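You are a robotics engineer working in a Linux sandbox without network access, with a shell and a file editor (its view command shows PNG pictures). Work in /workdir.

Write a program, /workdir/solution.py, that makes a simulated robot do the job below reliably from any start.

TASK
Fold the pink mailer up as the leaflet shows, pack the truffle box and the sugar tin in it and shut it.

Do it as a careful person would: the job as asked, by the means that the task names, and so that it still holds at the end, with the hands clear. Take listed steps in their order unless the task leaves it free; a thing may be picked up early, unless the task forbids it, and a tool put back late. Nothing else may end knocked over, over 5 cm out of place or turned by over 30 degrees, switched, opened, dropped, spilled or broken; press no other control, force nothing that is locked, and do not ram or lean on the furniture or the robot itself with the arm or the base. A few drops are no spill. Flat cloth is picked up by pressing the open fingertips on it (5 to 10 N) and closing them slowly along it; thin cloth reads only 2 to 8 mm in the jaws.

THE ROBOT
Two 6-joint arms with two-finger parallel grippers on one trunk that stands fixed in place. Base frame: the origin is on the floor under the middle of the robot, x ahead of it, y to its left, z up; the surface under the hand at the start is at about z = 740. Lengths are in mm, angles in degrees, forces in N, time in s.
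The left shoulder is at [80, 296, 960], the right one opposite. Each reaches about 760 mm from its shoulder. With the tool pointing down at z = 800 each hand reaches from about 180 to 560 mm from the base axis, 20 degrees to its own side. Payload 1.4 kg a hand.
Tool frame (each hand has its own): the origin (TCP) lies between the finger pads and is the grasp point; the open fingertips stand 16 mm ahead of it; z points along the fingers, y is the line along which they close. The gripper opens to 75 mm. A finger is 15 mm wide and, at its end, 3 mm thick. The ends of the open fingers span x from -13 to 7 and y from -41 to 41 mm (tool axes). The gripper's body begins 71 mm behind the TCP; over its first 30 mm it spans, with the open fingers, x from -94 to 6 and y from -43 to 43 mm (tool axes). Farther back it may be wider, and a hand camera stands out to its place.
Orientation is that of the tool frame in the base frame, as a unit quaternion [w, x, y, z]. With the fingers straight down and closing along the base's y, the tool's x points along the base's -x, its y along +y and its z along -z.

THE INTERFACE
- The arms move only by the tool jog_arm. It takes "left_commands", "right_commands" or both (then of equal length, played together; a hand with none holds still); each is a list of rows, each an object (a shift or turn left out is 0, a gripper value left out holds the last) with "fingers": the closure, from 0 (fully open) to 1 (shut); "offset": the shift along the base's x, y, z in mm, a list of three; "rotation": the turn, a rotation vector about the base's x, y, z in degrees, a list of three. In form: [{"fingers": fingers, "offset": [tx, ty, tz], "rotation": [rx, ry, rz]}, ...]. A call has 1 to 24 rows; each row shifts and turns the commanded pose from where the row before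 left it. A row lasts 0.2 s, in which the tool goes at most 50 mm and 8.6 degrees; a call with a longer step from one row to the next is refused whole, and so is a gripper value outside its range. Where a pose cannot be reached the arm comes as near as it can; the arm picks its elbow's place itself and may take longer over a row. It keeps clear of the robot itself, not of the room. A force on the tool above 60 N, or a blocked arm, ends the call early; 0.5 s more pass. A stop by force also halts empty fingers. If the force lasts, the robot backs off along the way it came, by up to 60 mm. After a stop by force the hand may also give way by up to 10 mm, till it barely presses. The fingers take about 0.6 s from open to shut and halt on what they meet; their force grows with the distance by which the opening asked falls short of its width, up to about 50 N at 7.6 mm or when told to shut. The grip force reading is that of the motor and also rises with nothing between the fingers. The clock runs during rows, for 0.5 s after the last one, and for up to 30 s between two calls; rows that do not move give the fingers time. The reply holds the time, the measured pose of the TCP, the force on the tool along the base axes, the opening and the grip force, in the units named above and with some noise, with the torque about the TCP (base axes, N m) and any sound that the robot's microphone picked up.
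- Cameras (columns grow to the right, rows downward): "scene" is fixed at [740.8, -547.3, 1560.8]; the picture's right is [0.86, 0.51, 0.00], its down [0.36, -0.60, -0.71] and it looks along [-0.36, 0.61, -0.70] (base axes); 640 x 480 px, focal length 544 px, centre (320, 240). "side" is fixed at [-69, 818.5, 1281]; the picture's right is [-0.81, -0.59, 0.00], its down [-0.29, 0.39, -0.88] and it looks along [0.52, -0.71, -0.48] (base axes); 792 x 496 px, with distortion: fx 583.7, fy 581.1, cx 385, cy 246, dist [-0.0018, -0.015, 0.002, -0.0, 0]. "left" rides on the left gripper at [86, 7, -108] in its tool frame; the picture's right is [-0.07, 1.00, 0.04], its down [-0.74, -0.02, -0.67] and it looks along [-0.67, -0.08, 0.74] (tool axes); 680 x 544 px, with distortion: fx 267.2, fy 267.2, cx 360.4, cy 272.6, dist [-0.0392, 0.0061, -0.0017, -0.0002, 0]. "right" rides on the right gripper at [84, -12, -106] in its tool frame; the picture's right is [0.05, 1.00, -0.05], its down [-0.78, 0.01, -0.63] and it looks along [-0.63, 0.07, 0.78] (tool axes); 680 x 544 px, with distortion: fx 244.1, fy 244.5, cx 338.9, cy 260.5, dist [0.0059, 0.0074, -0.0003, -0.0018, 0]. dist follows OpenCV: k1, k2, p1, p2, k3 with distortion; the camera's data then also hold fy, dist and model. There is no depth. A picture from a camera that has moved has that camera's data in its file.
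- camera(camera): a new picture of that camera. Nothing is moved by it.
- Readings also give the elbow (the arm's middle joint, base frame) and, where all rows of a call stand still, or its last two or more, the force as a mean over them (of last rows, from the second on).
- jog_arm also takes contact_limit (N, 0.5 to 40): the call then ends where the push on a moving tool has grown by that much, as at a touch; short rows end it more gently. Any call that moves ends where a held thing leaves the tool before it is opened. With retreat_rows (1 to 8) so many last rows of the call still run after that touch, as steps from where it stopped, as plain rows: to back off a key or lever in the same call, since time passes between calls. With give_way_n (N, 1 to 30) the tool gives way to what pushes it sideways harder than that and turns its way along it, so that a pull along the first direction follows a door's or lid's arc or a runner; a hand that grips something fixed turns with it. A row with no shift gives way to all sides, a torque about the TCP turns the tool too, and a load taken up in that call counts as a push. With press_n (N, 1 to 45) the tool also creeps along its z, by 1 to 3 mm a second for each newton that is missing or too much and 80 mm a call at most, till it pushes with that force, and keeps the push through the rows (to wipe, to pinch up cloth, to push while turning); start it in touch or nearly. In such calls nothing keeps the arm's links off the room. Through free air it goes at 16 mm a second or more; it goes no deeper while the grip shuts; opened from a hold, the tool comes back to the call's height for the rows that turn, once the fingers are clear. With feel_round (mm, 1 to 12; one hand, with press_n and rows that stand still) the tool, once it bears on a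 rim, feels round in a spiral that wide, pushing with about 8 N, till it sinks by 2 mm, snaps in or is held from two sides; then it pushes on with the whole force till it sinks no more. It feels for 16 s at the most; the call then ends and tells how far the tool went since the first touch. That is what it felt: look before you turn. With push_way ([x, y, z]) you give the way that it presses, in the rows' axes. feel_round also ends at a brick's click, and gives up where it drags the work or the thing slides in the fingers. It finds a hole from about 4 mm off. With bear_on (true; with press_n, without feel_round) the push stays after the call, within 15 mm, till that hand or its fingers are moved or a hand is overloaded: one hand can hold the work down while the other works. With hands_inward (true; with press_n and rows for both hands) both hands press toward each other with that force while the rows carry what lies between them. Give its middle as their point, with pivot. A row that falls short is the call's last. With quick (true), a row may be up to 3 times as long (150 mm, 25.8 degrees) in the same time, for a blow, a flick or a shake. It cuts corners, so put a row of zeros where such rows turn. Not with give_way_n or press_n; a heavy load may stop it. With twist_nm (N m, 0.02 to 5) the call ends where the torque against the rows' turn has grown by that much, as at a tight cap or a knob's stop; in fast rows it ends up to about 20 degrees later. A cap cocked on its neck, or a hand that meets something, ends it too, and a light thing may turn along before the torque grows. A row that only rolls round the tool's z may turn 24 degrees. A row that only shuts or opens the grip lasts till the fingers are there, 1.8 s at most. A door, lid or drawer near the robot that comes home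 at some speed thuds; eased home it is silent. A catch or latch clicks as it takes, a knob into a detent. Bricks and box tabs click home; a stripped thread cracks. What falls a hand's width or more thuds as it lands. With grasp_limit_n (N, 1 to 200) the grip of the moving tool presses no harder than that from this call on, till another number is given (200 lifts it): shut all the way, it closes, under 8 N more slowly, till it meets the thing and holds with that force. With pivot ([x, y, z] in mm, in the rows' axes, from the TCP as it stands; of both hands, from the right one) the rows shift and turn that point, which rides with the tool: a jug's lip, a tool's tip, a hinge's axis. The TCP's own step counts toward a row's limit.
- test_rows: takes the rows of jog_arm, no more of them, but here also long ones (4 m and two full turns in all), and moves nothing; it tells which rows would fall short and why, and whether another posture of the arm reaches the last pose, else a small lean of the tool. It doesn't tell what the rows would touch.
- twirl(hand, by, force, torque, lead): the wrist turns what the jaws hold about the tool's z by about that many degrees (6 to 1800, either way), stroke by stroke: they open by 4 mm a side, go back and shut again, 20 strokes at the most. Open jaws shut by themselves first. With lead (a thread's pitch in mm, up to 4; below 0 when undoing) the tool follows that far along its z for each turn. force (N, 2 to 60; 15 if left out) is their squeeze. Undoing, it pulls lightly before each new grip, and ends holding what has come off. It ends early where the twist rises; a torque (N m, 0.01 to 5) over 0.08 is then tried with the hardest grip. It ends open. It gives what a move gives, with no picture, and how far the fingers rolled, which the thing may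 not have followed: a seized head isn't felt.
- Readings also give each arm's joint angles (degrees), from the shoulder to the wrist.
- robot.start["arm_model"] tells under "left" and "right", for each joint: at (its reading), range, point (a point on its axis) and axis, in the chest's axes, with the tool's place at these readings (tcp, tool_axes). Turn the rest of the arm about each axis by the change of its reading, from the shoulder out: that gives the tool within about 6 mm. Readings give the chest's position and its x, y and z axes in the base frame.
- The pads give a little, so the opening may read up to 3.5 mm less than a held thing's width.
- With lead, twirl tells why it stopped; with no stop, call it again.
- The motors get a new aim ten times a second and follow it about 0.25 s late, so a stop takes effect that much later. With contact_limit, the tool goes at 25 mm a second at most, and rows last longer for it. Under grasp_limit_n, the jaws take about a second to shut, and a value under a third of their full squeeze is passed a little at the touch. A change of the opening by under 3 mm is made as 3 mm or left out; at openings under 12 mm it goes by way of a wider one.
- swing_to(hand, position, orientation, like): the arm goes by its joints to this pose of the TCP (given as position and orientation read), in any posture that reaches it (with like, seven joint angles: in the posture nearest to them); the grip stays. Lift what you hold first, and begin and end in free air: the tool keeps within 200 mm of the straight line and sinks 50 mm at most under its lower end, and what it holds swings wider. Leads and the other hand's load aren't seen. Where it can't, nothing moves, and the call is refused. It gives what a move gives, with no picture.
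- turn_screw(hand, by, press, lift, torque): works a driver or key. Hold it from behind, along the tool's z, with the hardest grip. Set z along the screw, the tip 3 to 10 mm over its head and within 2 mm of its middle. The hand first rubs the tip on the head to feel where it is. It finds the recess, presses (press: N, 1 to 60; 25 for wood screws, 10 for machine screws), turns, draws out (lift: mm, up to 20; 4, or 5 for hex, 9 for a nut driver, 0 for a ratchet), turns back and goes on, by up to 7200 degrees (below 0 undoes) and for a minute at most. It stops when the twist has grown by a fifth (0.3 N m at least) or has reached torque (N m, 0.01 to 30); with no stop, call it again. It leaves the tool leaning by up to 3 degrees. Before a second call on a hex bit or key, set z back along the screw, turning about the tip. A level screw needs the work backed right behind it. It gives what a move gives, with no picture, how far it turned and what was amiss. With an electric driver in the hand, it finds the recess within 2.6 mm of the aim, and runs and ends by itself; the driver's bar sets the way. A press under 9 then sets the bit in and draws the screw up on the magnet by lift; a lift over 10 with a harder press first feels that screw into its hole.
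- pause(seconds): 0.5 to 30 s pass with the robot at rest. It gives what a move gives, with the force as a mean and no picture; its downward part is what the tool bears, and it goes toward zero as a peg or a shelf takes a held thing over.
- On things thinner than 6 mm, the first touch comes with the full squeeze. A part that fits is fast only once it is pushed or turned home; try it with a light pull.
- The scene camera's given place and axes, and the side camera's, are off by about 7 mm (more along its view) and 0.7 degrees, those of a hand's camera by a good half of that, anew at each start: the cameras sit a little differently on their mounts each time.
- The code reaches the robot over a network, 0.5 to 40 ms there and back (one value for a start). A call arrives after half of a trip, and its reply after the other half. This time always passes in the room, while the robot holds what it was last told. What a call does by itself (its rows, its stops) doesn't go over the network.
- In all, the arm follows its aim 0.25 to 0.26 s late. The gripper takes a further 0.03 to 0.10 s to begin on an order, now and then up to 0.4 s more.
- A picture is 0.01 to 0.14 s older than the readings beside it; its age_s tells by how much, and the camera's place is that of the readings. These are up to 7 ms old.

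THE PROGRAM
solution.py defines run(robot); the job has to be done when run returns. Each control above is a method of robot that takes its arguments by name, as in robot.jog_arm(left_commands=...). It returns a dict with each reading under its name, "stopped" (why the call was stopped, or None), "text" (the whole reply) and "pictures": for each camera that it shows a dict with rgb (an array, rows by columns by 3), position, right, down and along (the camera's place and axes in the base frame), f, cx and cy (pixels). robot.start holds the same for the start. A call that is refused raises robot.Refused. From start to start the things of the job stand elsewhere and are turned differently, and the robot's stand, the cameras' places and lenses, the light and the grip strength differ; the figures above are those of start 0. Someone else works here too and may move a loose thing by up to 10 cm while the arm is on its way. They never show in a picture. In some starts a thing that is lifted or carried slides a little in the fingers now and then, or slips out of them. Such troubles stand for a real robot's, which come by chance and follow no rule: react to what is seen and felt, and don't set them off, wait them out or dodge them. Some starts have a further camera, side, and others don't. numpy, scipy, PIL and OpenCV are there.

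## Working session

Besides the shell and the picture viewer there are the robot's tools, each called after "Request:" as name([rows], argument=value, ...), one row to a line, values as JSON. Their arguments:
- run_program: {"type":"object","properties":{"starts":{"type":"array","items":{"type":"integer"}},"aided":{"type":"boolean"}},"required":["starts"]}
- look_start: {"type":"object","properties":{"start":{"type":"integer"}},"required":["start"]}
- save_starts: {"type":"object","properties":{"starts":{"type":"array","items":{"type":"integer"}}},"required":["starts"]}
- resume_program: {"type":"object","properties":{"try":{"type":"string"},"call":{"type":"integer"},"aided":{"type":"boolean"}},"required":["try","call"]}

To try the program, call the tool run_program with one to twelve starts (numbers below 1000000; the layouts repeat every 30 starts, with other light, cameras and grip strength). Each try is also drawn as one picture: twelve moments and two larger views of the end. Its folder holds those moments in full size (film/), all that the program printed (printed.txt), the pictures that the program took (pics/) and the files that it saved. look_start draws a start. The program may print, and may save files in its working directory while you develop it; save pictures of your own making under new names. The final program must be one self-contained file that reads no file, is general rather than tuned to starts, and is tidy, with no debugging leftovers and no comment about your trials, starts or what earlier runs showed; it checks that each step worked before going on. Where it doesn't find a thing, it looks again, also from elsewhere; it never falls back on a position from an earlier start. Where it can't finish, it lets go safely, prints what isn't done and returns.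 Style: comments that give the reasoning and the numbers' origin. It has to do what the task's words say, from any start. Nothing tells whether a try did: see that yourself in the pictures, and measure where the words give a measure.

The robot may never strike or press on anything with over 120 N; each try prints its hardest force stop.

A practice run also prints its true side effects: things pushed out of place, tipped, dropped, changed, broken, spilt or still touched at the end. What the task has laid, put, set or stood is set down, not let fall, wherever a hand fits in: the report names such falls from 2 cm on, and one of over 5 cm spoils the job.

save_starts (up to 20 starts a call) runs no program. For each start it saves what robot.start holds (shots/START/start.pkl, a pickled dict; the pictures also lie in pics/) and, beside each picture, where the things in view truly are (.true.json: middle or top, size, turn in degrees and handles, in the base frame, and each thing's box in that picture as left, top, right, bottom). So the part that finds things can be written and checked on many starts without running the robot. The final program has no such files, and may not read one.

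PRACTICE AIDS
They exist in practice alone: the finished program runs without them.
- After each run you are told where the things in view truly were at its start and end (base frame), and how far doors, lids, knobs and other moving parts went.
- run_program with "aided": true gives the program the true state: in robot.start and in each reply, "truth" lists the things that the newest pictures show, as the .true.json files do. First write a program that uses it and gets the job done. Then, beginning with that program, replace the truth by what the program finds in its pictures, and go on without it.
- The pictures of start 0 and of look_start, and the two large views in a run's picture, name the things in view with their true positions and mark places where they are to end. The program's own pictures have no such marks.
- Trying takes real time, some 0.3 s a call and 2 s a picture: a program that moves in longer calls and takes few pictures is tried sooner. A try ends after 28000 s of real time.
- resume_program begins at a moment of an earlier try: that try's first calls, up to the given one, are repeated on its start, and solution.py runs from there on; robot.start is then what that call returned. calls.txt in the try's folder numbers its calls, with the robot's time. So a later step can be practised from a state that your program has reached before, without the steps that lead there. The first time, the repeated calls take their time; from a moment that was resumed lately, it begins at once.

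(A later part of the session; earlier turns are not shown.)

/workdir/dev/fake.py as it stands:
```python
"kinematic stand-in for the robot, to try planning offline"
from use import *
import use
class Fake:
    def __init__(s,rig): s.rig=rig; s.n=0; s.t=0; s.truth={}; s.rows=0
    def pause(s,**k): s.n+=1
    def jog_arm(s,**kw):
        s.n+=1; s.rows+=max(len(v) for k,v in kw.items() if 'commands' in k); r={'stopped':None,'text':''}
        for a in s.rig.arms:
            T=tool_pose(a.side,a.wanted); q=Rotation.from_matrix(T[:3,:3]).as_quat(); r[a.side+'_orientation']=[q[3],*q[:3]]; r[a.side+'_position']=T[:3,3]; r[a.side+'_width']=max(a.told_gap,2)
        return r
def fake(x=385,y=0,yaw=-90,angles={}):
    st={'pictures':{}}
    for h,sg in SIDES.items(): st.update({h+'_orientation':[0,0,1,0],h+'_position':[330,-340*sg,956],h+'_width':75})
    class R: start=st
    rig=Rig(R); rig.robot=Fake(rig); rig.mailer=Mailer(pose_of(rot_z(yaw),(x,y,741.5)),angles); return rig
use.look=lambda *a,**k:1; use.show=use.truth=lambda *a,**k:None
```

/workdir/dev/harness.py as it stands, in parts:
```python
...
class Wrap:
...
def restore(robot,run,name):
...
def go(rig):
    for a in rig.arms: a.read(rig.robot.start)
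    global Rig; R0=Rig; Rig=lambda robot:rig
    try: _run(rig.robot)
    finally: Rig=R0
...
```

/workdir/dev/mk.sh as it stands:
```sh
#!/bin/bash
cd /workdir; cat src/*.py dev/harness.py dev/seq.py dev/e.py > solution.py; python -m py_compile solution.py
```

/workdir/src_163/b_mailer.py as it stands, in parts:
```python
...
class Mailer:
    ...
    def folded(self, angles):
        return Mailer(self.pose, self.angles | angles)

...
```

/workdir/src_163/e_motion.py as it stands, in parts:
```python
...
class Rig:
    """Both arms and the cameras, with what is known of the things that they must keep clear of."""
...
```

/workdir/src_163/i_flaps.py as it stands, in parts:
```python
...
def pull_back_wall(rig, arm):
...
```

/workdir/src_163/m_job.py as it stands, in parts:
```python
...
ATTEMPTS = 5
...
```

Request:
run_program(starts=[222,223,224,225,226,227,228,229,230,231])

```text
start 222: the program ran to its end; ended at 1086 s after 559 calls; force stops 0; side effects: none; picture: runs/163_start222/film.png
truly, at the start (base frame, mm): pink mailer middle [448.0, 84.0, 736.0], turned -155.0 degrees; truffle box middle [331.0, 350.0, 745.0], turned -98.0 degrees; pink mailer inside top [450.0, 80.0, 737.0], turned -155.0 degrees; sugar tin middle [456.0, -245.0, 744.0], turned -103.0 degrees; battery middle [386.0, -522.0, 749.0], turned -63.0 degrees; battery middle [421.0, -505.0, 749.0], turned -63.0 degrees; battery rest middle [403.0, -513.0, 742.0], turned -63.0 degrees; pink mailer right front ear middle [304.0, 118.0, 736.0], turned to -0.0 degrees (shut 90.0, open 0.0); pink mailer front wall middle [409.0, 168.0, 736.0], turned to 0.0 degrees (shut 90.0, open 0.0); copper post middle [355.0, 447.0, 765.0], turned -23.0 degrees;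 pink mailer left front ear middle [516.0, 215.0, 736.0], turned to -0.0 degrees (shut 90.0, open 0.0); pink mailer right outer wall middle [333.0, 31.0, 736.0], turned to -0.0 degrees (shut 90.0, open 0.0); white globe middle [510.0, -556.0, 759.0], turned 0.0 degrees; pink mailer right wall top middle [299.0, 16.0, 736.0], turned to -0.0 degrees (shut 90.0, open 0.0); copper post middle [321.0, 496.0, 765.0], turned 4.0 degrees; pink mailer right inner wall middle [266.0, 0.0, 736.0], turned to -0.0 degrees (shut 90.0, open 0.0)
truly, at the end (base frame, mm): pink mailer middle [415.0, 3.0, 736.0], turned -91.0 degrees; truffle box middle [448.0, -9.0, 748.0], turned 89.0 degrees; pink mailer inside top [419.0, 3.0, 737.0], turned -91.0 degrees; copper post middle [355.0, 447.0, 765.0], turned -23.0 degrees; copper post middle [321.0, 496.0, 765.0], turned 4.0 degrees; battery middle [421.0, -505.0, 749.0], turned -63.0 degrees; copper post middle [337.0, 543.0, 765.0], turned -21.0 degrees; battery middle [386.0, -522.0, 749.0], turned -63.0 degrees; battery rest middle [403.0, -513.0, 742.0], turned -63.0 degrees; pink mailer left wall top middle [416.0, 93.0, 803.0], turned to 93.2 degrees (shut 90.0, open 0.0); pink mailer right wall top middle [413.0, -87.0, 803.0], turned to 90.7 degrees (shut 90.0, open 0.0); pink mailer left front ear middle [383.0, 93.0, 768.0], turned to 89.5 degrees (shut 90.0, open 0.0); pink mailer left outer wall middle [416.0, 96.0, 770.0], turned to 89.6 degrees (shut 90.0, open 0.0); pink mailer right front ear middle [380.0, -87.0, 768.0], turned to 89.5 degrees (shut 90.0, open 0.0); pink mailer left inner wall middle [416.0, 89.0, 770.0], turned to 86.2 degrees (shut 90.0, open 0.0); pink mailer right outer wall middle [413.0,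 -91.0, 770.0], turned to 89.6 degrees (shut 90.0, open 0.0)
truly, parts that move: pink mailer right front ear turns from 90 (shut) to 0 (open) degrees: -0 at the start, -75.7 to 150 on the way, 89.5 at the end; pink mailer front wall turns from 90 (shut) to 0 (open) degrees: 0 at the start, 0 to 160.4 on the way, 89.4 at the end; pink mailer left front ear turns from 90 (shut) to 0 (open) degrees: -0 at the start, -75.7 to 149.5 on the way, 89.5 at the end; pink mailer right outer wall turns from 90 (shut) to 0 (open) degrees: -0 at the start, -0.1 to 90.5 on the way, 89.6 at the end; pink mailer right wall top turns from 90 (shut) to 0 (open) degrees: -0 at the start, -0 to 95 on the way, 90.7 at the end; pink mailer right inner wall turns from 90 (shut) to 0 (open) degrees: -0 at the start, -0 to 128 on the way, 88.7 at the end; pink mailer right lid wing turns from 90 (shut) to 0 (open) degrees: 0 at the start, 0 to 170.9 on the way, 101 at the end; pink mailer right back ear turns from 90 (shut) to 0 (open) degrees: -0 at the start, -0 to 154.8 on the way, 89.5 at the end
The mailer is folded, packed and shut.

start 223: the program ran to its end; ended at 1299 s after 626 calls; force stops 0; side effects: none; picture: runs/163_start223/film.png
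truly, at the start (base frame, mm): pink mailer middle [412.0, 200.0, 737.0], turned -68.0 degrees; truffle box middle [496.0, 504.0, 747.0], turned 157.0 degrees; pink mailer inside top [416.0, 202.0, 738.0], turned -68.0 degrees; sugar tin middle [649.0, -118.0, 744.0], turned -13.0 degrees; copper post middle [240.0, 666.0, 766.0], turned -37.0 degrees; copper post middle [281.0, 595.0, 766.0], turned -32.0 degrees; battery middle [482.0, -380.0, 750.0], turned -73.0 degrees; battery rest middle [501.0, -375.0, 743.0], turned -73.0 degrees; copper post middle [249.0, 780.0, 766.0], turned 69.0 degrees; battery middle [520.0, -369.0, 750.0], turned -73.0 degrees; copper post middle [179.0, 807.0, 766.0], turned -10.0 degrees; marquee heart middle [599.0, -525.0, 748.0], turned -87.0 degrees; napkin holder middle [435.0, 789.0, 750.0], turned -75.0 degrees; pink mailer left inner wall middle [336.0, 385.0, 737.0], turned to -0.0 degrees (shut 90.0, open 0.0); white globe middle [663.0, -269.0, 760.0], turned 14.0 degrees; pink mailer left wall top middle [350.0, 352.0, 737.0], turned to -0.0 degrees (shut 90.0, open 0.0)
truly, at the end (base frame, mm): pink mailer middle [412.0, -1.0, 737.0], turned -92.0 degrees; truffle box middle [445.0, 0.0, 750.0], turned 88.0 degrees; sugar tin middle [394.0, -17.0, 747.0], turned -70.0 degrees; battery middle [482.0, -380.0, 750.0], turned -73.0 degrees; battery rest middle [501.0, -375.0, 743.0], turned -73.0 degrees; battery middle [520.0, -369.0, 750.0], turned -73.0 degrees; pink mailer right wall top middle [409.0, -91.0, 804.0], turned to 90.4 degrees (shut 90.0, open 0.0); pink mailer left wall top middle [415.0, 89.0, 804.0], turned to 93.8 degrees (shut 90.0, open 0.0); pink mailer left front ear middle [382.0, 91.0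, 769.0], turned to 89.5 degrees (shut 90.0, open 0.0); pink mailer right outer wall middle [409.0, -94.0, 771.0], turned to 89.6 degrees (shut 90.0, open 0.0); pink mailer left outer wall middle [415.0, 93.0, 771.0], turned to 89.6 degrees (shut 90.0, open 0.0); copper post middle [281.0, 595.0, 766.0], turned -32.0 degrees; pink mailer right inner wall middle [409.0, -87.0, 771.0], turned to 89.0 degrees (shut 90.0, open 0.0); pink mailer left inner wall middle [415.0, 86.0, 770.0], turned to 85.6 degrees (shut 90.0, open 0.0); pink mailer right lid wing middle [411.0, -79.0, 777.0], turned to 99.5 degrees (shut 90.0, open 0.0); pink mailer left lid wing middle [416.0, 76.0, 777.0], turned to 101.8 degrees (shut 90.0, open 0.0)
truly, parts that move: pink mailer left inner wall turns from 90 (shut) to 0 (open) degrees: -0 at the start, -19.9 to 129.5 on the way, 85.6 at the end; pink mailer left wall top turns from 90 (shut) to 0 (open) degrees: -0 at the start, -0.1 to 94.9 on the way, 93.8 at the end; pink mailer left outer wall turns from 90 (shut) to 0 (open) degrees: -0 at the start, -1.7 to 90.5 on the way, 89.6 at the end; pink mailer left front ear turns from 90 (shut) to 0 (open) degrees: -0 at the start, -77.7 to 148 on the way, 89.5 at the end; pink mailer left back ear turns from 90 (shut) to 0 (open) degrees: 0 at the start, 0 to 148 on the way, 89.5 at the end; pink mailer front wall turns from 90 (shut) to 0 (open) degrees: 0 at the start, 0 to 161 on the way, 89.4 at the end; pink mailer back wall turns from 90 (shut) to 0 (open) degrees: -0 at the start, -1.7 to 91.1 on the way, 90.8 at the end; pink mailer left lid wing turns from 90 (shut) to 0 (open) degrees: 0 at the start, 0 to 172 on the way, 101.8 at the end
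Could not close the left side: a move ended early: stopped in row 23 (left hand): the arm was blocked; the commanded pose is now the measured one.
Could not close the left side: the tabs of the left wall did not click.
The mailer is folded, packed and shut.

start 224: the program ran to its end; ended at 1068 s after 543 calls; force stops 0; side effects: none; picture: runs/163_start224/film.png
truly, at the start (base frame, mm): pink mailer middle [457.0, 47.0, 746.0], turned -65.0 degrees; truffle box middle [415.0, 395.0, 755.0], turned -93.0 degrees; pink mailer inside top [461.0, 49.0, 748.0], turned -65.0 degrees; sugar tin middle [663.0, -290.0, 754.0], turned -116.0 degrees; pink mailer left front ear middle [326.0, 115.0, 746.0], turned to -0.0 degrees (shut 90.0, open 0.0); pink mailer left outer wall middle [405.0, 163.0, 746.0], turned to -0.0 degrees (shut 90.0, open 0.0); pink mailer left wall top middle [389.0, 196.0, 746.0], turned to -0.0 degrees (shut 90.0, open 0.0); pink mailer left inner wall middle [374.0, 229.0, 746.0], turned to -0.0 degrees (shut 90.0, open 0.0); pink mailer front wall middle [373.0, 9.0, 746.0], turned to 0.0 degrees (shut 90.0, open 0.0); pink mailer left back ear middle [492.0, 191.0, 746.0], turned to 0.0 degrees (shut 90.0, open 0.0); battery middle [457.0, -506.0, 759.0], turned -90.0 degrees; pink mailer back wall middle [542.0, 86.0, 746.0], turned to -0.0 degrees (shut 90.0, open 0.0); battery rest middle [476.0, -506.0, 752.0], turned -90.0 degrees; pink mailer right front ear middle [423.0, -96.0, 746.0], turned to -0.0 degrees (shut 90.0, open 0.0); battery middle [496.0, -506.0, 759.0], turned -90.0 degrees; pink mailer right outer wall middle [510.0, -68.0, 746.0], turned to -0.0 degrees (shut 90.0, open 0.0)
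truly, at the end (base frame, mm): pink mailer middle [404.0, 7.0, 746.0], turned -90.0 degrees; truffle box middle [436.0, 10.0, 758.0], turned -90.0 degrees; pink mailer inside top [408.0, 7.0, 748.0], turned -90.0 degrees; sugar tin middle [385.0, -6.0, 757.0], turned -116.0 degrees; copper post middle [328.0, 472.0, 776.0], turned 14.0 degrees; copper post middle [359.0, 549.0, 776.0], turned -2.0 degrees; battery middle [457.0, -506.0, 759.0], turned -90.0 degrees; pink mailer left wall top middle [405.0, 97.0, 813.0], turned to 93.8 degrees (shut 90.0, open 0.0); white globe middle [553.0, -398.0, 769.0], turned 23.0 degrees; pink mailer left front ear middle [372.0, 97.0, 779.0], turned to 89.5 degrees (shut 90.0, open 0.0); battery rest middle [476.0, -506.0, 752.0], turned -90.0 degrees; pink mailer right wall top middle [404.0, -84.0, 813.0], turned to 93.7 degrees (shut 90.0, open 0.0); pink mailer left outer wall middle [405.0, 100.0, 780.0], turned to 89.6 degrees (shut 90.0, open 0.0); battery middle [496.0, -506.0, 759.0], turned -90.0 degrees; pink mailer left inner wall middle [405.0, 93.0, 780.0], turned to 85.6 degrees (shut 90.0, open 0.0); pink mailer left lid wing middle [406.0, 84.0, 788.0], turned to 101.7 degrees (shut 90.0, open 0.0)
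truly, parts that move: pink mailer left front ear turns from 90 (shut) to 0 (open) degrees: -0 at the start, -73.5 to 150 on the way, 89.5 at the end; pink mailer left outer wall turns from 90 (shut) to 0 (open) degrees: -0 at the start, -0 to 90.5 on the way, 89.6 at the end; pink mailer left wall top turns from 90 (shut) to 0 (open) degrees: -0 at the start, -0 to 94.9 on the way, 93.8 at the end; pink mailer left inner wall turns from 90 (shut) to 0 (open) degrees: -0 at the start, -0 to 123.7 on the way, 85.6 at the end; pink mailer front wall turns from 90 (shut) to 0 (open) degrees: 0 at the start, 0 to 159.8 on the way, 89.2 at the end; pink mailer left back ear turns from 90 (shut) to 0 (open) degrees: 0 at the start, 0 to 154 on the way, 89.5 at the end; pink mailer back wall turns from 90 (shut) to 0 (open) degrees: -0 at the start, -0.1 to 91.1 on the way, 90.3 at the end; pink mailer right front ear turns from 90 (shut) to 0 (open) degrees: -0 at the start, -73.5 to 150 on the way, 89.5 at the end
The mailer is folded, packed and shut.

start 225: the program ran to its end; ended at 1071 s after 531 calls; force stops 0; side effects: none; picture: runs/163_start225/film.png
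truly, at the start (base frame, mm): pink mailer middle [480.0, 181.0, 743.0], turned -86.0 degrees; truffle box middle [711.0, 404.0, 754.0], turned 108.0 degrees; pink mailer inside top [484.0, 181.0, 745.0], turned -86.0 degrees; sugar tin middle [470.0, -187.0, 752.0], turned 55.0 degrees; pink mailer right front ear middle [397.0, 59.0, 743.0], turned to -0.0 degrees (shut 90.0, open 0.0); pink mailer left front ear middle [381.0, 291.0, 743.0], turned to -0.0 degrees (shut 90.0, open 0.0); pink mailer front wall middle [388.0, 175.0, 743.0], turned to 0.0 degrees (shut 90.0, open 0.0); pink mailer right inner wall middle [493.0, -19.0, 743.0], turned to 0.0 degrees (shut 90.0, open 0.0); pink mailer right wall top middle [491.0, 17.0, 743.0], turned to 0.0 degrees (shut 90.0, open 0.0); pink mailer left outer wall middle [471.0, 308.0, 743.0], turned to -0.0 degrees (shut 90.0, open 0.0); pink mailer right outer wall middle [488.0, 54.0, 743.0], turned to -0.0 degrees (shut 90.0, open 0.0); pink mailer left wall top middle [469.0, 344.0, 743.0], turned to -0.0 degrees (shut 90.0, open 0.0); pink mailer left inner wall middle [466.0, 381.0, 743.0], turned to -0.0 degrees (shut 90.0, open 0.0); pink mailer left back ear middle [563.0, 303.0, 743.0], turned to 0.0 degrees (shut 90.0, open 0.0); pink mailer back wall middle [572.0, 187.0, 743.0], turned to -0.0 degrees (shut 90.0, open 0.0); battery middle [501.0, -301.0, 757.0], turned -65.0 degrees
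truly, at the end (base frame, mm): pink mailer middle [439.0, 0.0, 743.0], turned -92.0 degrees; truffle box middle [471.0, 5.0, 757.0], turned -92.0 degrees; pink mailer inside top [443.0, 0.0, 745.0], turned -92.0 degrees; sugar tin middle [416.0, -16.0, 755.0], turned 67.0 degrees; battery middle [501.0, -301.0, 757.0], turned -65.0 degrees; battery rest middle [519.0, -292.0, 750.0], turned -65.0 degrees; battery middle [538.0, -283.0, 757.0], turned -65.0 degrees; pink mailer right wall top middle [436.0, -90.0, 810.0], turned to 90.9 degrees (shut 90.0, open 0.0); pink mailer left wall top middle [442.0, 90.0, 810.0], turned to 93.7 degrees (shut 90.0, open 0.0); pink mailer left front ear middle [409.0, 91.0, 776.0], turned to 89.5 degrees (shut 90.0, open 0.0); pink mailer right front ear middle [403.0, -89.0, 776.0], turned to 89.5 degrees (shut 90.0, open 0.0); pink mailer right outer wall middle [436.0, -94.0, 777.0], turned to 89.6 degrees (shut 90.0, open 0.0); pink mailer left outer wall middle [442.0, 93.0, 777.0], turned to 89.6 degrees (shut 90.0, open 0.0); pink mailer right inner wall middle [436.0, -86.0, 777.0], turned to 88.5 degrees (shut 90.0, open 0.0); pink mailer left inner wall middle [442.0, 86.0, 777.0], turned to 85.7 degrees (shut 90.0, open 0.0); pink mailer right lid wing middle [437.0, -78.0, 786.0], turned to 99.7 degrees (shut 90.0, open 0.0)
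truly, parts that move: pink mailer right front ear turns from 90 (shut) to 0 (open) degrees: -0 at the start, -75.5 to 150.7 on the way, 89.5 at the end; pink mailer left front ear turns from 90 (shut) to 0 (open) degrees: -0 at the start, -75.5 to 149.4 on the way, 89.5 at the end; pink mailer front wall turns from 90 (shut) to 0 (open) degrees: 0 at the start, 0 to 160.3 on the way, 89.2 at the end; pink mailer right inner wall turns from 90 (shut) to 0 (open) degrees: 0 at the start, 0 to 122.5 on the way, 88.5 at the end; pink mailer right wall top turns from 90 (shut) to 0 (open) degrees: 0 at the start, 0 to 94.5 on the way, 90.9 at the end; pink mailer left outer wall turns from 90 (shut) to 0 (open) degrees: -0 at the start, -1.2 to 90.5 on the way, 89.6 at the end; pink mailer right outer wall turns from 90 (shut) to 0 (open) degrees: -0 at the start, -0 to 90.4 on the way, 89.6 at the end; pink mailer left wall top turns from 90 (shut) to 0 (open) degrees: -0 at the start, -0 to 95 on the way, 93.7 at the end
The mailer is folded, packed and shut.

start 226: the program ran to its end; ended at 1061 s after 531 calls; force stops 0; side effects: none; picture: runs/163_start226/film.png
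truly, at the start (base frame, mm): pink mailer middle [348.0, 171.0, 742.0], turned -50.0 degrees; truffle box middle [251.0, 486.0, 751.0], turned -108.0 degrees; pink mailer inside top [351.0, 174.0, 743.0], turned -50.0 degrees; sugar tin middle [471.0, -263.0, 750.0], turned 155.0 degrees; battery middle [426.0, -392.0, 755.0], turned -30.0 degrees; battery middle [446.0, -356.0, 755.0], turned -30.0 degrees; battery rest middle [436.0, -374.0, 748.0], turned -30.0 degrees; pink mailer left outer wall middle [267.0, 269.0, 742.0], turned to -0.0 degrees (shut 90.0, open 0.0); pink mailer left wall top middle [243.0, 297.0, 742.0], turned to -0.0 degrees (shut 90.0, open 0.0); pink mailer left back ear middle [343.0, 319.0, 742.0], turned to 0.0 degrees (shut 90.0, open 0.0); pink mailer left inner wall middle [220.0, 325.0, 742.0], turned to -0.0 degrees (shut 90.0, open 0.0); pink mailer left front ear middle [204.0, 202.0, 742.0], turned to -0.0 degrees (shut 90.0, open 0.0); pink mailer back wall middle [419.0, 231.0, 742.0], turned to -0.0 degrees (shut 90.0, open 0.0); pink mailer front wall middle [278.0, 112.0, 742.0], turned to 0.0 degrees (shut 90.0, open 0.0); pink mailer left lid wing middle [420.0, 372.0, 742.0], turned to 0.0 degrees (shut 90.0, open 0.0); white globe middle [543.0, -331.0, 766.0], turned 65.0 degrees
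truly, at the end (base frame, mm): pink mailer middle [417.0, 0.0, 742.0], turned -90.0 degrees; truffle box middle [452.0, -2.0, 754.0], turned 90.0 degrees; pink mailer inside top [421.0, 0.0, 743.0], turned -90.0 degrees; sugar tin middle [401.0, -12.0, 753.0], turned 130.0 degrees; battery middle [426.0, -392.0, 755.0], turned -30.0 degrees; battery middle [446.0, -356.0, 755.0], turned -30.0 degrees; battery rest middle [436.0, -374.0, 748.0], turned -30.0 degrees; white globe middle [543.0, -331.0, 766.0], turned 65.0 degrees; pink mailer left wall top middle [417.0, 90.0, 809.0], turned to 93.4 degrees (shut 90.0, open 0.0); pink mailer right wall top middle [417.0, -90.0, 809.0], turned to 92.5 degrees (shut 90.0, open 0.0); copper post middle [154.0, 504.0, 771.0], turned 12.0 degrees; white globe middle [569.0, -276.0, 766.0], turned 65.0 degrees; pink mailer left front ear middle [384.0, 90.0, 774.0], turned to 89.5 degrees (shut 90.0, open 0.0); pink mailer right front ear middle [384.0, -90.0, 774.0], turned to 89.5 degrees (shut 90.0, open 0.0); pink mailer left outer wall middle [417.0, 94.0, 776.0], turned to 89.6 degrees (shut 90.0, open 0.0); pink mailer right outer wall middle [417.0, -93.0, 776.0], turned to 89.6 degrees (shut 90.0, open 0.0)
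truly, parts that move: pink mailer left outer wall turns from 90 (shut) to 0 (open) degrees: -0 at the start, -0.7 to 90.5 on the way, 89.6 at the end; pink mailer left wall top turns from 90 (shut) to 0 (open) degrees: -0 at the start, -0 to 95 on the way, 93.4 at the end; pink mailer left back ear turns from 90 (shut) to 0 (open) degrees: 0 at the start, 0 to 158.8 on the way, 89.5 at the end; pink mailer left inner wall turns from 90 (shut) to 0 (open) degrees: -0 at the start, -0 to 127.4 on the way, 86 at the end; pink mailer left front ear turns from 90 (shut) to 0 (open) degrees: -0 at the start, -74.4 to 149.6 on the way, 89.5 at the end; pink mailer back wall turns from 90 (shut) to 0 (open) degrees: -0 at the start, -0 to 91.1 on the way, 90.8 at the end; pink mailer front wall turns from 90 (shut) to 0 (open) degrees: 0 at the start, 0 to 160 on the way, 89.4 at the end; pink mailer left lid wing turns from 90 (shut) to 0 (open) degrees: 0 at the start, 0 to 172 on the way, 102 at the end
The mailer is folded, packed and shut.

start 227: the program ran to its end; ended at 1028 s after 508 calls; force stops 0; side effects: none; picture: runs/163_start227/film.png
truly, at the start (base frame, mm): pink mailer middle [425.0, -119.0, 748.0], turned -86.0 degrees; truffle box middle [401.0, 232.0, 758.0], turned 136.0 degrees; pink mailer inside top [429.0, -119.0, 750.0], turned -86.0 degrees; sugar tin middle [613.0, -315.0, 757.0], turned -106.0 degrees; pink mailer left front ear middle [326.0, -10.0, 748.0], turned to -0.0 degrees (shut 90.0, open 0.0); pink mailer left wall top middle [413.0, 44.0, 748.0], turned to -0.0 degrees (shut 90.0, open 0.0); pink mailer left inner wall middle [410.0, 80.0, 748.0], turned to -0.0 degrees (shut 90.0, open 0.0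); pink mailer left outer wall middle [416.0, 7.0, 748.0], turned to -0.0 degrees (shut 90.0, open 0.0); pink mailer front wall middle [333.0, -126.0, 748.0], turned to 0.0 degrees (shut 90.0, open 0.0); pink mailer left back ear middle [507.0, 3.0, 748.0], turned to 0.0 degrees (shut 90.0, open 0.0); battery middle [345.0, -652.0, 762.0], turned -106.0 degrees; battery rest middle [364.0, -658.0, 755.0], turned -106.0 degrees; battery middle [384.0, -664.0, 762.0], turned -106.0 degrees; pink mailer back wall middle [517.0, -113.0, 748.0], turned to -0.0 degrees (shut 90.0, open 0.0); pink mailer right front ear middle [343.0, -242.0, 748.0], turned to -0.0 degrees (shut 90.0, open 0.0); copper post middle [375.0, 338.0, 778.0], turned -56.0 degrees
truly, at the end (base frame, mm): pink mailer middle [425.0, -2.0, 748.0], turned -92.0 degrees; truffle box middle [457.0, -2.0, 761.0], turned 88.0 degrees; pink mailer inside top [429.0, -2.0, 750.0], turned -92.0 degrees; sugar tin middle [403.0, -16.0, 760.0], turned -105.0 degrees; copper post middle [375.0, 338.0, 778.0], turned -56.0 degrees; pink mailer right wall top middle [423.0, -92.0, 815.0], turned to 93.7 degrees (shut 90.0, open 0.0); pink mailer left wall top middle [428.0, 88.0, 815.0], turned to 94.0 degrees (shut 90.0, open 0.0); pink mailer right front ear middle [390.0, -91.0, 781.0], turned to 89.5 degrees (shut 90.0, open 0.0); pink mailer left front ear middle [395.0, 89.0, 781.0], turned to 89.5 degrees (shut 90.0, open 0.0); pink mailer right outer wall middle [423.0, -95.0, 782.0], turned to 89.6 degrees (shut 90.0, open 0.0); pink mailer left outer wall middle [428.0, 92.0, 782.0], turned to 89.6 degrees (shut 90.0, open 0.0); pink mailer right inner wall middle [423.0, -88.0, 782.0], turned to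 85.7 degrees (shut 90.0, open 0.0); pink mailer right lid wing middle [424.0, -80.0, 789.0], turned to 98.7 degrees (shut 90.0, open 0.0); pink mailer left inner wall middle [428.0, 85.0, 782.0], turned to 85.4 degrees (shut 90.0, open 0.0); pink mailer right back ear middle [455.0, -93.0, 780.0], turned to 89.5 degrees (shut 90.0, open 0.0); pink mailer left lid wing middle [429.0, 75.0, 789.0], turned to 100.8 degrees (shut 90.0, open 0.0)
truly, parts that move: pink mailer left front ear turns from 90 (shut) to 0 (open) degrees: -0 at the start, -77.6 to 150.6 on the way, 89.5 at the end; pink mailer left wall top turns from 90 (shut) to 0 (open) degrees: -0 at the start, -0 to 94.9 on the way, 94 at the end; pink mailer left inner wall turns from 90 (shut) to 0 (open) degrees: -0 at the start, -0 to 121.3 on the way, 85.4 at the end; pink mailer left outer wall turns from 90 (shut) to 0 (open) degrees: -0 at the start, -0 to 90.4 on the way, 89.6 at the end; pink mailer front wall turns from 90 (shut) to 0 (open) degrees: 0 at the start, 0 to 161 on the way, 89.4 at the end; pink mailer left back ear turns from 90 (shut) to 0 (open) degrees: 0 at the start, 0 to 155.4 on the way, 89.5 at the end; pink mailer back wall turns from 90 (shut) to 0 (open) degrees: -0 at the start, -0.3 to 91.1 on the way, 90.8 at the end; pink mailer right front ear turns from 90 (shut) to 0 (open) degrees: -0 at the start, -77.6 to 149.5 on the way, 89.5 at the end
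The mailer is folded, packed and shut.

start 228: the program ran to its end; ended at 1080 s after 537 calls; force stops 0; side effects: none; picture: runs/163_start228/film.png
truly, at the start (base frame, mm): pink mailer middle [423.0, 153.0, 734.0], turned -113.0 degrees; truffle box middle [445.0, 438.0, 744.0], turned -24.0 degrees; pink mailer inside top [427.0, 151.0, 735.0], turned -113.0 degrees; sugar tin middle [534.0, -250.0, 742.0], turned -46.0 degrees; copper post middle [230.0, 535.0, 763.0], turned 36.0 degrees; copper post middle [205.0, 622.0, 763.0], turned -13.0 degrees; battery middle [385.0, -430.0, 747.0], turned -102.0 degrees; battery middle [346.0, -421.0, 747.0], turned -102.0 degrees; copper post middle [282.0, 674.0, 763.0], turned 12.0 degrees; battery rest middle [365.0, -426.0, 740.0], turned -102.0 degrees; white globe middle [465.0, -387.0, 757.0], turned 47.0 degrees; copper post middle [257.0, 469.0, 763.0], turned 24.0 degrees; white globe middle [507.0, -427.0, 757.0], turned 47.0 degrees; white globe middle [505.0, -345.0, 757.0], turned 47.0 degrees; globe holder middle [506.0, -386.0, 738.0], turned -43.0 degrees; white globe middle [547.0, -385.0, 757.0], turned 47.0 degrees
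truly, at the end (base frame, mm): pink mailer middle [401.0, -10.0, 734.0], turned -95.0 degrees; truffle box middle [434.0, -14.0, 747.0], turned -97.0 degrees; battery middle [346.0, -421.0, 747.0], turned -102.0 degrees; battery middle [385.0, -430.0, 747.0], turned -102.0 degrees; battery rest middle [365.0, -426.0, 740.0], turned -102.0 degrees; white globe middle [465.0, -387.0, 757.0], turned 47.0 degrees; copper post middle [257.0, 469.0, 763.0], turned 24.0 degrees; white globe middle [505.0, -345.0, 757.0], turned 47.0 degrees; white globe middle [507.0, -427.0, 757.0], turned 47.0 degrees; globe holder middle [506.0, -386.0, 738.0], turned -43.0 degrees; copper post middle [230.0, 535.0, 763.0], turned 36.0 degrees; white globe middle [547.0, -385.0, 757.0], turned 47.0 degrees; pink mailer right wall top middle [393.0, -100.0, 801.0], turned to 93.3 degrees (shut 90.0, open 0.0); pink mailer right outer wall middle [392.0, -104.0, 768.0], turned to 89.6 degrees (shut 90.0, open 0.0); pink mailer right front ear middle [360.0, -97.0, 766.0], turned to 89.5 degrees (shut 90.0, open 0.0); pink mailer right inner wall middle [393.0, -96.0, 767.0], turned to 86.1 degrees (shut 90.0, open 0.0)
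truly, parts that move: pink mailer left front ear turns from 90 (shut) to 0 (open) degrees: -0 at the start, -77.9 to 150.2 on the way, 89.5 at the end; pink mailer front wall turns from 90 (shut) to 0 (open) degrees: 0 at the start, 0 to 161.1 on the way, 89.2 at the end; pink mailer left outer wall turns from 90 (shut) to 0 (open) degrees: -0 at the start, -1.9 to 90.5 on the way, 89.6 at the end; pink mailer left wall top turns from 90 (shut) to 0 (open) degrees: -0 at the start, -0 to 94.6 on the way, 93.2 at the end; pink mailer left inner wall turns from 90 (shut) to 0 (open) degrees: -0 at the start, -0 to 125.7 on the way, 86.2 at the end; pink mailer back wall turns from 90 (shut) to 0 (open) degrees: -0 at the start, -0 to 91.1 on the way, 90.8 at the end; pink mailer right outer wall turns from 90 (shut) to 0 (open) degrees: -0 at the start, -0 to 90.5 on the way, 89.6 at the end; pink mailer right front ear turns from 90 (shut) to 0 (open) degrees: -0 at the start, -77.9 to 150.2 on the way, 89.5 at the end
The mailer is folded, packed and shut.

start 229: the program ran to its end; ended at 829 s after 386 calls; force stops 0; side effects: none; picture: runs/163_start229/film.png
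truly, at the start (base frame, mm): pink mailer middle [485.0, -52.0, 741.0], turned -122.0 degrees; truffle box middle [491.0, 223.0, 751.0], turned 176.0 degrees; pink mailer inside top [488.0, -54.0, 742.0], turned -122.0 degrees; sugar tin middle [465.0, -319.0, 749.0], turned 62.0 degrees; pink mailer right inner wall middle [380.0, -223.0, 741.0], turned to 0.0 degrees (shut 90.0, open 0.0); pink mailer right wall top middle [399.0, -192.0, 741.0], turned to 0.0 degrees (shut 90.0, open 0.0); pink mailer right outer wall middle [418.0, -160.0, 741.0], turned to -0.0 degrees (shut 90.0, open 0.0); pink mailer right front ear middle [346.0, -103.0, 741.0], turned to -0.0 degrees (shut 90.0, open 0.0); pink mailer right back ear middle [502.0, -199.0, 741.0], turned to 0.0 degrees (shut 90.0, open 0.0); copper post middle [479.0, 471.0, 770.0], turned -50.0 degrees; copper post middle [498.0, 345.0, 770.0], turned -65.0 degrees; pink mailer right lid wing middle [585.0, -240.0, 741.0], turned to 0.0 degrees (shut 90.0, open 0.0); copper post middle [501.0, 550.0, 770.0], turned 25.0 degrees; pink mailer front wall middle [407.0, -4.0, 741.0], turned to 0.0 degrees (shut 90.0, open 0.0); pink mailer back wall middle [564.0, -101.0, 741.0], turned to -0.0 degrees (shut 90.0, open 0.0); copper post middle [534.0, 502.0, 770.0], turned -16.0 degrees
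truly, at the end (base frame, mm): pink mailer middle [422.0, 1.0, 741.0], turned -90.0 degrees; truffle box middle [578.0, 298.0, 751.0], turned -125.0 degrees; pink mailer inside top [426.0, 1.0, 743.0], turned -90.0 degrees; sugar tin middle [465.0, -319.0, 749.0], turned 62.0 degrees; pink mailer left inner wall middle [421.0, 144.0, 830.0], turned to 33.9 degrees (shut 90.0, open 0.0); pink mailer right inner wall middle [423.0, -145.0, 829.0], turned to 31.2 degrees (shut 90.0, open 0.0); pink mailer left wall top middle [421.0, 140.0, 794.0], turned to 3.1 degrees (shut 90.0, open 0.0); copper post middle [479.0, 471.0, 770.0], turned -50.0 degrees; pink mailer right wall top middle [423.0, -139.0, 794.0], turned to 2.8 degrees (shut 90.0, open 0.0); white globe middle [397.0, -532.0, 765.0], turned 18.0 degrees; white globe middle [455.0, -512.0, 765.0], turned 18.0 degrees; battery middle [258.0, -553.0, 755.0], turned -112.0 degrees; pink mailer left outer wall middle [422.0, 116.0, 766.0], turned to 49.0 degrees (shut 90.0, open 0.0); battery middle [297.0, -569.0, 755.0], turned -112.0 degrees; pink mailer right outer wall middle [423.0, -115.0, 766.0], turned to 48.7 degrees (shut 90.0, open 0.0); battery rest middle [277.0, -561.0, 747.0], turned -112.0 degrees
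truly, parts that move: pink mailer right inner wall turns from 90 (shut) to 0 (open) degrees: 0 at the start, 0 to 59.5 on the way, 31.2 at the end; pink mailer right wall top turns from 90 (shut) to 0 (open) degrees: 0 at the start, -0.1 to 14.5 on the way, 2.8 at the end; pink mailer right outer wall turns from 90 (shut) to 0 (open) degrees: -0 at the start, -0 to 88.6 on the way, 48.7 at the end; pink mailer right front ear turns from 90 (shut) to 0 (open) degrees: -0 at the start, -75 to 149.8 on the way, 88.1 at the end; pink mailer right back ear turns from 90 (shut) to 0 (open) degrees: 0 at the start, 0 to 169.9 on the way, 99.7 at the end; pink mailer right lid wing turns from 90 (shut) to 0 (open) degrees: 0 at the start, 0 to 0.7 on the way, 0.7 at the end; pink mailer front wall turns from 90 (shut) to 0 (open) degrees: 0 at the start, 0 to 160.2 on the way, 85.1 at the end; pink mailer back wall turns from 90 (shut) to 0 (open) degrees: -0 at the start, -0.1 to 1.1 on the way, -0 at the end
Could not close the right side: no free way for the right arm.
Could not close the right side: no free way for the right arm.
Could not close the right side: no free way for the right arm.
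Could not close the right side: no free way for the right arm.
Could not close the right side: no free way for the right arm.
Giving up: 5 attempts to close the right side have failed. Not done: close the right side, close the left side, pack the truffle box, pack the sugar tin, fold the right lid wing, fold the left lid wing, fold the tuck flap, tuck in the lid, press home the lid.

start 230: the program ran to its end; ended at 1041 s after 509 calls; force stops 0; side effects: none; picture: runs/163_start230/film.png
truly, at the start (base frame, mm): pink mailer middle [398.0, -65.0, 740.0], turned -124.0 degrees; truffle box middle [340.0, 366.0, 749.0], turned 65.0 degrees; pink mailer inside top [401.0, -67.0, 741.0], turned -124.0 degrees; sugar tin middle [387.0, -306.0, 748.0], turned 56.0 degrees; pink mailer right wall top middle [307.0, -201.0, 740.0], turned to 0.0 degrees (shut 90.0, open 0.0); pink mailer right back ear middle [409.0, -212.0, 740.0], turned to 0.0 degrees (shut 90.0, open 0.0); pink mailer right outer wall middle [327.0, -170.0, 740.0], turned to -0.0 degrees (shut 90.0, open 0.0); pink mailer right inner wall middle [286.0, -231.0, 740.0], turned to 0.0 degrees (shut 90.0, open 0.0); pink mailer right lid wing middle [491.0, -256.0, 740.0], turned to 0.0 degrees (shut 90.0, open 0.0); pink mailer right front ear middle [257.0, -110.0, 740.0], turned to -0.0 degrees (shut 90.0, open 0.0); pink mailer back wall middle [475.0, -116.0, 740.0], turned to -0.0 degrees (shut 90.0, open 0.0); pink mailer left front ear middle [387.0, 83.0, 740.0], turned to -0.0 degrees (shut 90.0, open 0.0); pink mailer lid middle [550.0, -167.0, 740.0], turned to -0.0 degrees (shut 90.0, open 0.0); pink mailer front wall middle [321.0, -13.0, 740.0], turned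 to 0.0 degrees (shut 90.0, open 0.0); pink mailer left outer wall middle [469.0, 41.0, 740.0], turned to -0.0 degrees (shut 90.0, open 0.0); pink mailer left wall top middle [489.0, 71.0, 740.0], turned to -0.0 degrees (shut 90.0, open 0.0)
truly, at the end (base frame, mm): pink mailer middle [401.0, -8.0, 740.0], turned -91.0 degrees; truffle box middle [435.0, -5.0, 752.0], turned -91.0 degrees; pink mailer inside top [405.0, -8.0, 741.0], turned -91.0 degrees; sugar tin middle [383.0, -22.0, 751.0], turned 59.0 degrees; copper post middle [284.0, 413.0, 769.0], turned 1.0 degrees; copper post middle [270.0, 513.0, 769.0], turned 33.0 degrees; battery middle [351.0, -544.0, 753.0], turned -83.0 degrees; battery middle [391.0, -539.0, 753.0], turned -83.0 degrees; pink mailer right wall top middle [400.0, -98.0, 807.0], turned to 93.5 degrees (shut 90.0, open 0.0); battery rest middle [371.0, -541.0, 746.0], turned -83.0 degrees; copper post middle [275.0, 569.0, 769.0], turned 35.0 degrees; pink mailer left wall top middle [403.0, 82.0, 807.0], turned to 93.5 degrees (shut 90.0, open 0.0); pink mailer right front ear middle [367.0, -98.0, 772.0], turned to 89.5 degrees (shut 90.0, open 0.0); pink mailer right outer wall middle [400.0, -102.0, 774.0], turned to 89.6 degrees (shut 90.0, open 0.0); pink mailer right inner wall middle [400.0, -95.0, 773.0], turned to 85.9 degrees (shut 90.0, open 0.0); white globe middle [510.0, -516.0, 763.0], turned 35.0 degrees
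truly, parts that move: pink mailer right wall top turns from 90 (shut) to 0 (open) degrees: 0 at the start, 0 to 94.8 on the way, 93.5 at the end; pink mailer right back ear turns from 90 (shut) to 0 (open) degrees: 0 at the start, 0 to 159.5 on the way, 89.5 at the end; pink mailer right outer wall turns from 90 (shut) to 0 (open) degrees: -0 at the start, -0 to 90.5 on the way, 89.6 at the end; pink mailer right inner wall turns from 90 (shut) to 0 (open) degrees: 0 at the start, 0 to 124.7 on the way, 85.9 at the end; pink mailer right lid wing turns from 90 (shut) to 0 (open) degrees: 0 at the start, 0 to 169.6 on the way, 100.2 at the end; pink mailer right front ear turns from 90 (shut) to 0 (open) degrees: -0 at the start, -78 to 149.8 on the way, 89.5 at the end; pink mailer back wall turns from 90 (shut) to 0 (open) degrees: -0 at the start, -0.3 to 91.1 on the way, 90.4 at the end; pink mailer left front ear turns from 90 (shut) to 0 (open) degrees: -0 at the start, -78 to 150.4 on the way, 89.5 at the end
The mailer is folded, packed and shut.

start 231: the program ran to its end; ended at 1033 s after 532 calls; force stops 0; side effects: none; picture: runs/163_start231/film.png
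truly, at the start (base frame, mm): pink mailer middle [382.0, 38.0, 747.0], turned -86.0 degrees; truffle box middle [544.0, 301.0, 755.0], turned 23.0 degrees; pink mailer inside top [386.0, 38.0, 748.0], turned -86.0 degrees; sugar tin middle [346.0, -356.0, 754.0], turned 160.0 degrees; pink mailer right front ear middle [300.0, -85.0, 747.0], turned to -0.0 degrees (shut 90.0, open 0.0); pink mailer left front ear middle [282.0, 146.0, 747.0], turned to -0.0 degrees (shut 90.0, open 0.0); pink mailer left outer wall middle [372.0, 164.0, 747.0], turned to 0.0 degrees (shut 90.0, open 0.0); pink mailer right wall top middle [394.0, -126.0, 746.0], turned to 0.0 degrees (shut 90.0, open 0.0); pink mailer right outer wall middle [392.0, -89.0, 747.0], turned to -0.0 degrees (shut 90.0, open 0.0); pink mailer left wall top middle [369.0, 201.0, 747.0], turned to -0.0 degrees (shut 90.0, open 0.0); pink mailer front wall middle [290.0, 30.0, 747.0], turned to 0.0 degrees (shut 90.0, open 0.0); pink mailer right inner wall middle [397.0, -162.0, 746.0], turned to 0.0 degrees (shut 90.0, open 0.0); pink mailer left inner wall middle [366.0, 237.0, 747.0], turned to -0.0 degrees (shut 90.0, open 0.0); pink mailer left back ear middle [464.0, 161.0, 747.0], turned to 0.0 degrees (shut 90.0, open 0.0); pink mailer back wall middle [474.0, 45.0, 747.0], turned to 0.0 degrees (shut 90.0, open 0.0); pink mailer right back ear middle [482.0, -71.0, 747.0], turned to -0.0 degrees (shut 90.0, open 0.0)
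truly, at the end (base frame, mm): pink mailer middle [404.0, -3.0, 746.0], turned -96.0 degrees; truffle box middle [440.0, 0.0, 758.0], turned -96.0 degrees; pink mailer inside top [408.0, -4.0, 748.0], turned -96.0 degrees; sugar tin middle [388.0, -16.0, 757.0], turned 163.0 degrees; copper post middle [292.0, 380.0, 776.0], turned -50.0 degrees; copper post middle [259.0, 445.0, 776.0], turned 49.0 degrees; napkin holder middle [477.0, 493.0, 760.0], turned -79.0 degrees; pink mailer right wall top middle [394.0, -93.0, 813.0], turned to 91.1 degrees (shut 90.0, open 0.0); pink mailer left wall top middle [414.0, 86.0, 813.0], turned to 93.5 degrees (shut 90.0, open 0.0); pink mailer right outer wall middle [394.0, -96.0, 780.0], turned to 89.6 degrees (shut 90.0, open 0.0); pink mailer right front ear middle [361.0, -89.0, 779.0], turned to 89.5 degrees (shut 90.0, open 0.0); pink mailer left front ear middle [381.0, 90.0, 779.0], turned to 89.5 degrees (shut 90.0, open 0.0); pink mailer right inner wall middle [394.0, -89.0, 780.0], turned to 88.3 degrees (shut 90.0, open 0.0); pink mailer left outer wall middle [414.0, 90.0, 780.0], turned to 89.6 degrees (shut 90.0, open 0.0); pink mailer right back ear middle [426.0, -96.0, 779.0], turned to 89.5 degrees (shut 90.0, open 0.0); pink mailer right lid wing middle [397.0, -80.0, 788.0], turned to 101.3 degrees (shut 90.0, open 0.0)
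truly, parts that move: pink mailer right front ear turns from 90 (shut) to 0 (open) degrees: -0 at the start, -75.2 to 149.8 on the way, 89.5 at the end; pink mailer left front ear turns from 90 (shut) to 0 (open) degrees: -0 at the start, -75.2 to 150.2 on the way, 89.5 at the end; pink mailer left outer wall turns from 90 (shut) to 0 (open) degrees: 0 at the start, -0.2 to 90.5 on the way, 89.6 at the end; pink mailer right wall top turns from 90 (shut) to 0 (open) degrees: 0 at the start, 0 to 94.7 on the way, 91.1 at the end; pink mailer right outer wall turns from 90 (shut) to 0 (open) degrees: -0 at the start, -0 to 90.5 on the way, 89.6 at the end; pink mailer left wall top turns from 90 (shut) to 0 (open) degrees: -0 at the start, -0 to 94.9 on the way, 93.5 at the end; pink mailer front wall turns from 90 (shut) to 0 (open) degrees: 0 at the start, 0 to 160.3 on the way, 88.8 at the end; pink mailer right inner wall turns from 90 (shut) to 0 (open) degrees: 0 at the start, 0 to 125.4 on the way, 88.3 at the end
The mailer is folded, packed and shut.
```

View /workdir/runs/163_start229/film.png

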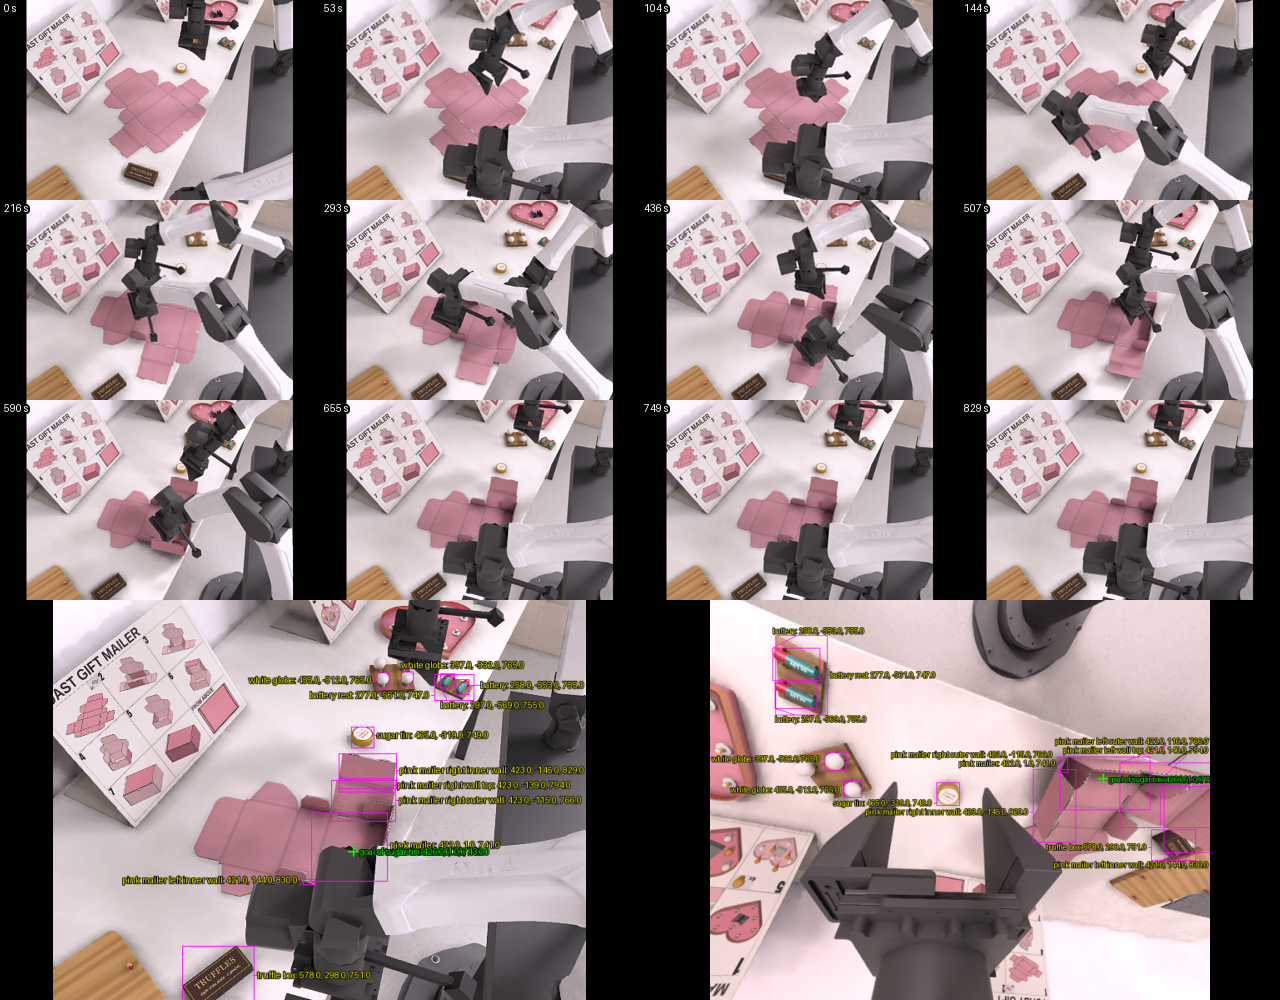

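```bash
cd /workdir/dev; sed -n '296,345p' ../runs/163_start229/calls.txt | cut -c1-130; cat > t1.py <<'E'
from fake import *
import use
use.VERBOSE=True
for ear in (89,95,100,104):
  for fw in (88,85):
    rig=restore(None,'158_start212/','rrow'); rig.robot=Fake(rig); rig.robot.start={}; rig.surroundings=None; rig.goods={}
    rig.mailer=rig.mailer.folded({'right back ear':ear,'front wall':fw})
    try: pull_back_wall(rig,rig.right); print(ear,fw,'ok')
    except Trouble as e: print(ear,fw,e)
E
python t1.py | cut -c1-200
```

```text
296 565.7 s camera
297 565.8 s camera
298 567.1 s jog_arm
299 568.4 s jog_arm
300 569.8 s jog_arm
301 571.1 s jog_arm
302 572.9 s jog_arm
303 574.6 s jog_arm
304 576.2 s jog_arm
305 577.7 s jog_arm
306 578.4 s jog_arm
307 585.0 s pause
308 587.5 s jog_arm
309 589.5 s jog_arm
310 589.5 s camera
311 589.6 s camera
312 589.6 s camera
313 597.5 s jog_arm
314 598.7 s jog_arm
315 599.4 s jog_arm
316 605.4 s jog_arm
317 608.4 s jog_arm
318 608.4 s camera
319 608.5 s camera
320 608.5 s camera
321 608.6 s camera
322 627.9 s jog_arm
323 630.7 s jog_arm
324 630.7 s camera
325 630.8 s camera
326 630.8 s camera
327 644.0 s jog_arm
328 645.1 s jog_arm
329 645.9 s jog_arm
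330 652.1 s jog_arm
331 654.9 s jog_arm
332 654.9 s camera
333 655.0 s camera
334 655.1 s camera
335 655.1 s camera
336 674.5 s jog_arm
337 677.2 s jog_arm
338 677.3 s camera
339 677.3 s camera
340 677.4 s camera
341 691.0 s jog_arm
342 692.0 s jog_arm
343 692.8 s jog_arm
344 699.0 s jog_arm
345 701.8 s jog_arm
 room 3 set_up
 ('10', '3 r rfe h(90,-116); 4 r riw h(-6,-68); 5 arms h(-6,-68) f(-82,-58)') [-39. -0.] [2.6 3.9 -8.8]
89 88 ok
 room -2 set_up
 ('10', '-2 r rfe h(90,-116); 1 arms h(-6,-68) f(-82,-58); 4 r riw h(-6,-68)') [-20. 12.] [3.7 5.2 -7.7]
89 85 ok
 room 3 set_up
 ('10', '3 r rfe h(90,-116); 4 r riw h(-6,-68); 5 arms h(-6,-68) f(-82,-58)') [-39. -0.] [2.6 3.9 -8.8]
95 88 ok
 room -2 set_up
 ('10', '-2 r rfe h(90,-116); 1 arms h(-6,-68) f(-82,-58); 4 r riw h(-6,-68)') [-20. 12.] [3.7 5.2 -7.7]
95 85 ok
 room 3 set_up
 ('10', '3 r rfe h(90,-116); 4 r riw h(-6,-68); 5 arms h(-6,-68) f(-82,-58)') [-39. -0.] [2.6 3.9 -8.8]
100 88 ok
 room -2 set_up
 ('10', '-2 r rfe h(90,-116); 1 arms h(-6,-68) f(-82,-58); 4 r riw h(-6,-68)') [-20. 12.] [3.7 5.2 -7.7]
100 85 ok
 room 2 set_up
 ('0', '2 r own [25 74 19 87 -1 29]') [-39. -0.] [2.6 3.9 -8.8]
104 88 ok
 room -2 set_up
 ('10', '-2 r rfe h(90,-116); 1 arms h(-6,-68) f(-82,-58); 4 r riw h(-6,-68)') [-20. 12.] [3.7 5.2 -7.7]
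104 85 ok
```

```bash
cd /workdir/dev; cat > e.py <<'E'
def main(robot):
    global UNTIL, ATTEMPTS
    UNTIL='crs'; ATTEMPTS=3; go(Rig(Wrap(robot)))
E
./mk.sh
```

```text
(no output)
```

Request:
resume_program(try="163_start229", call=0)

```text
refused: call: 1 to 386 in that try
```

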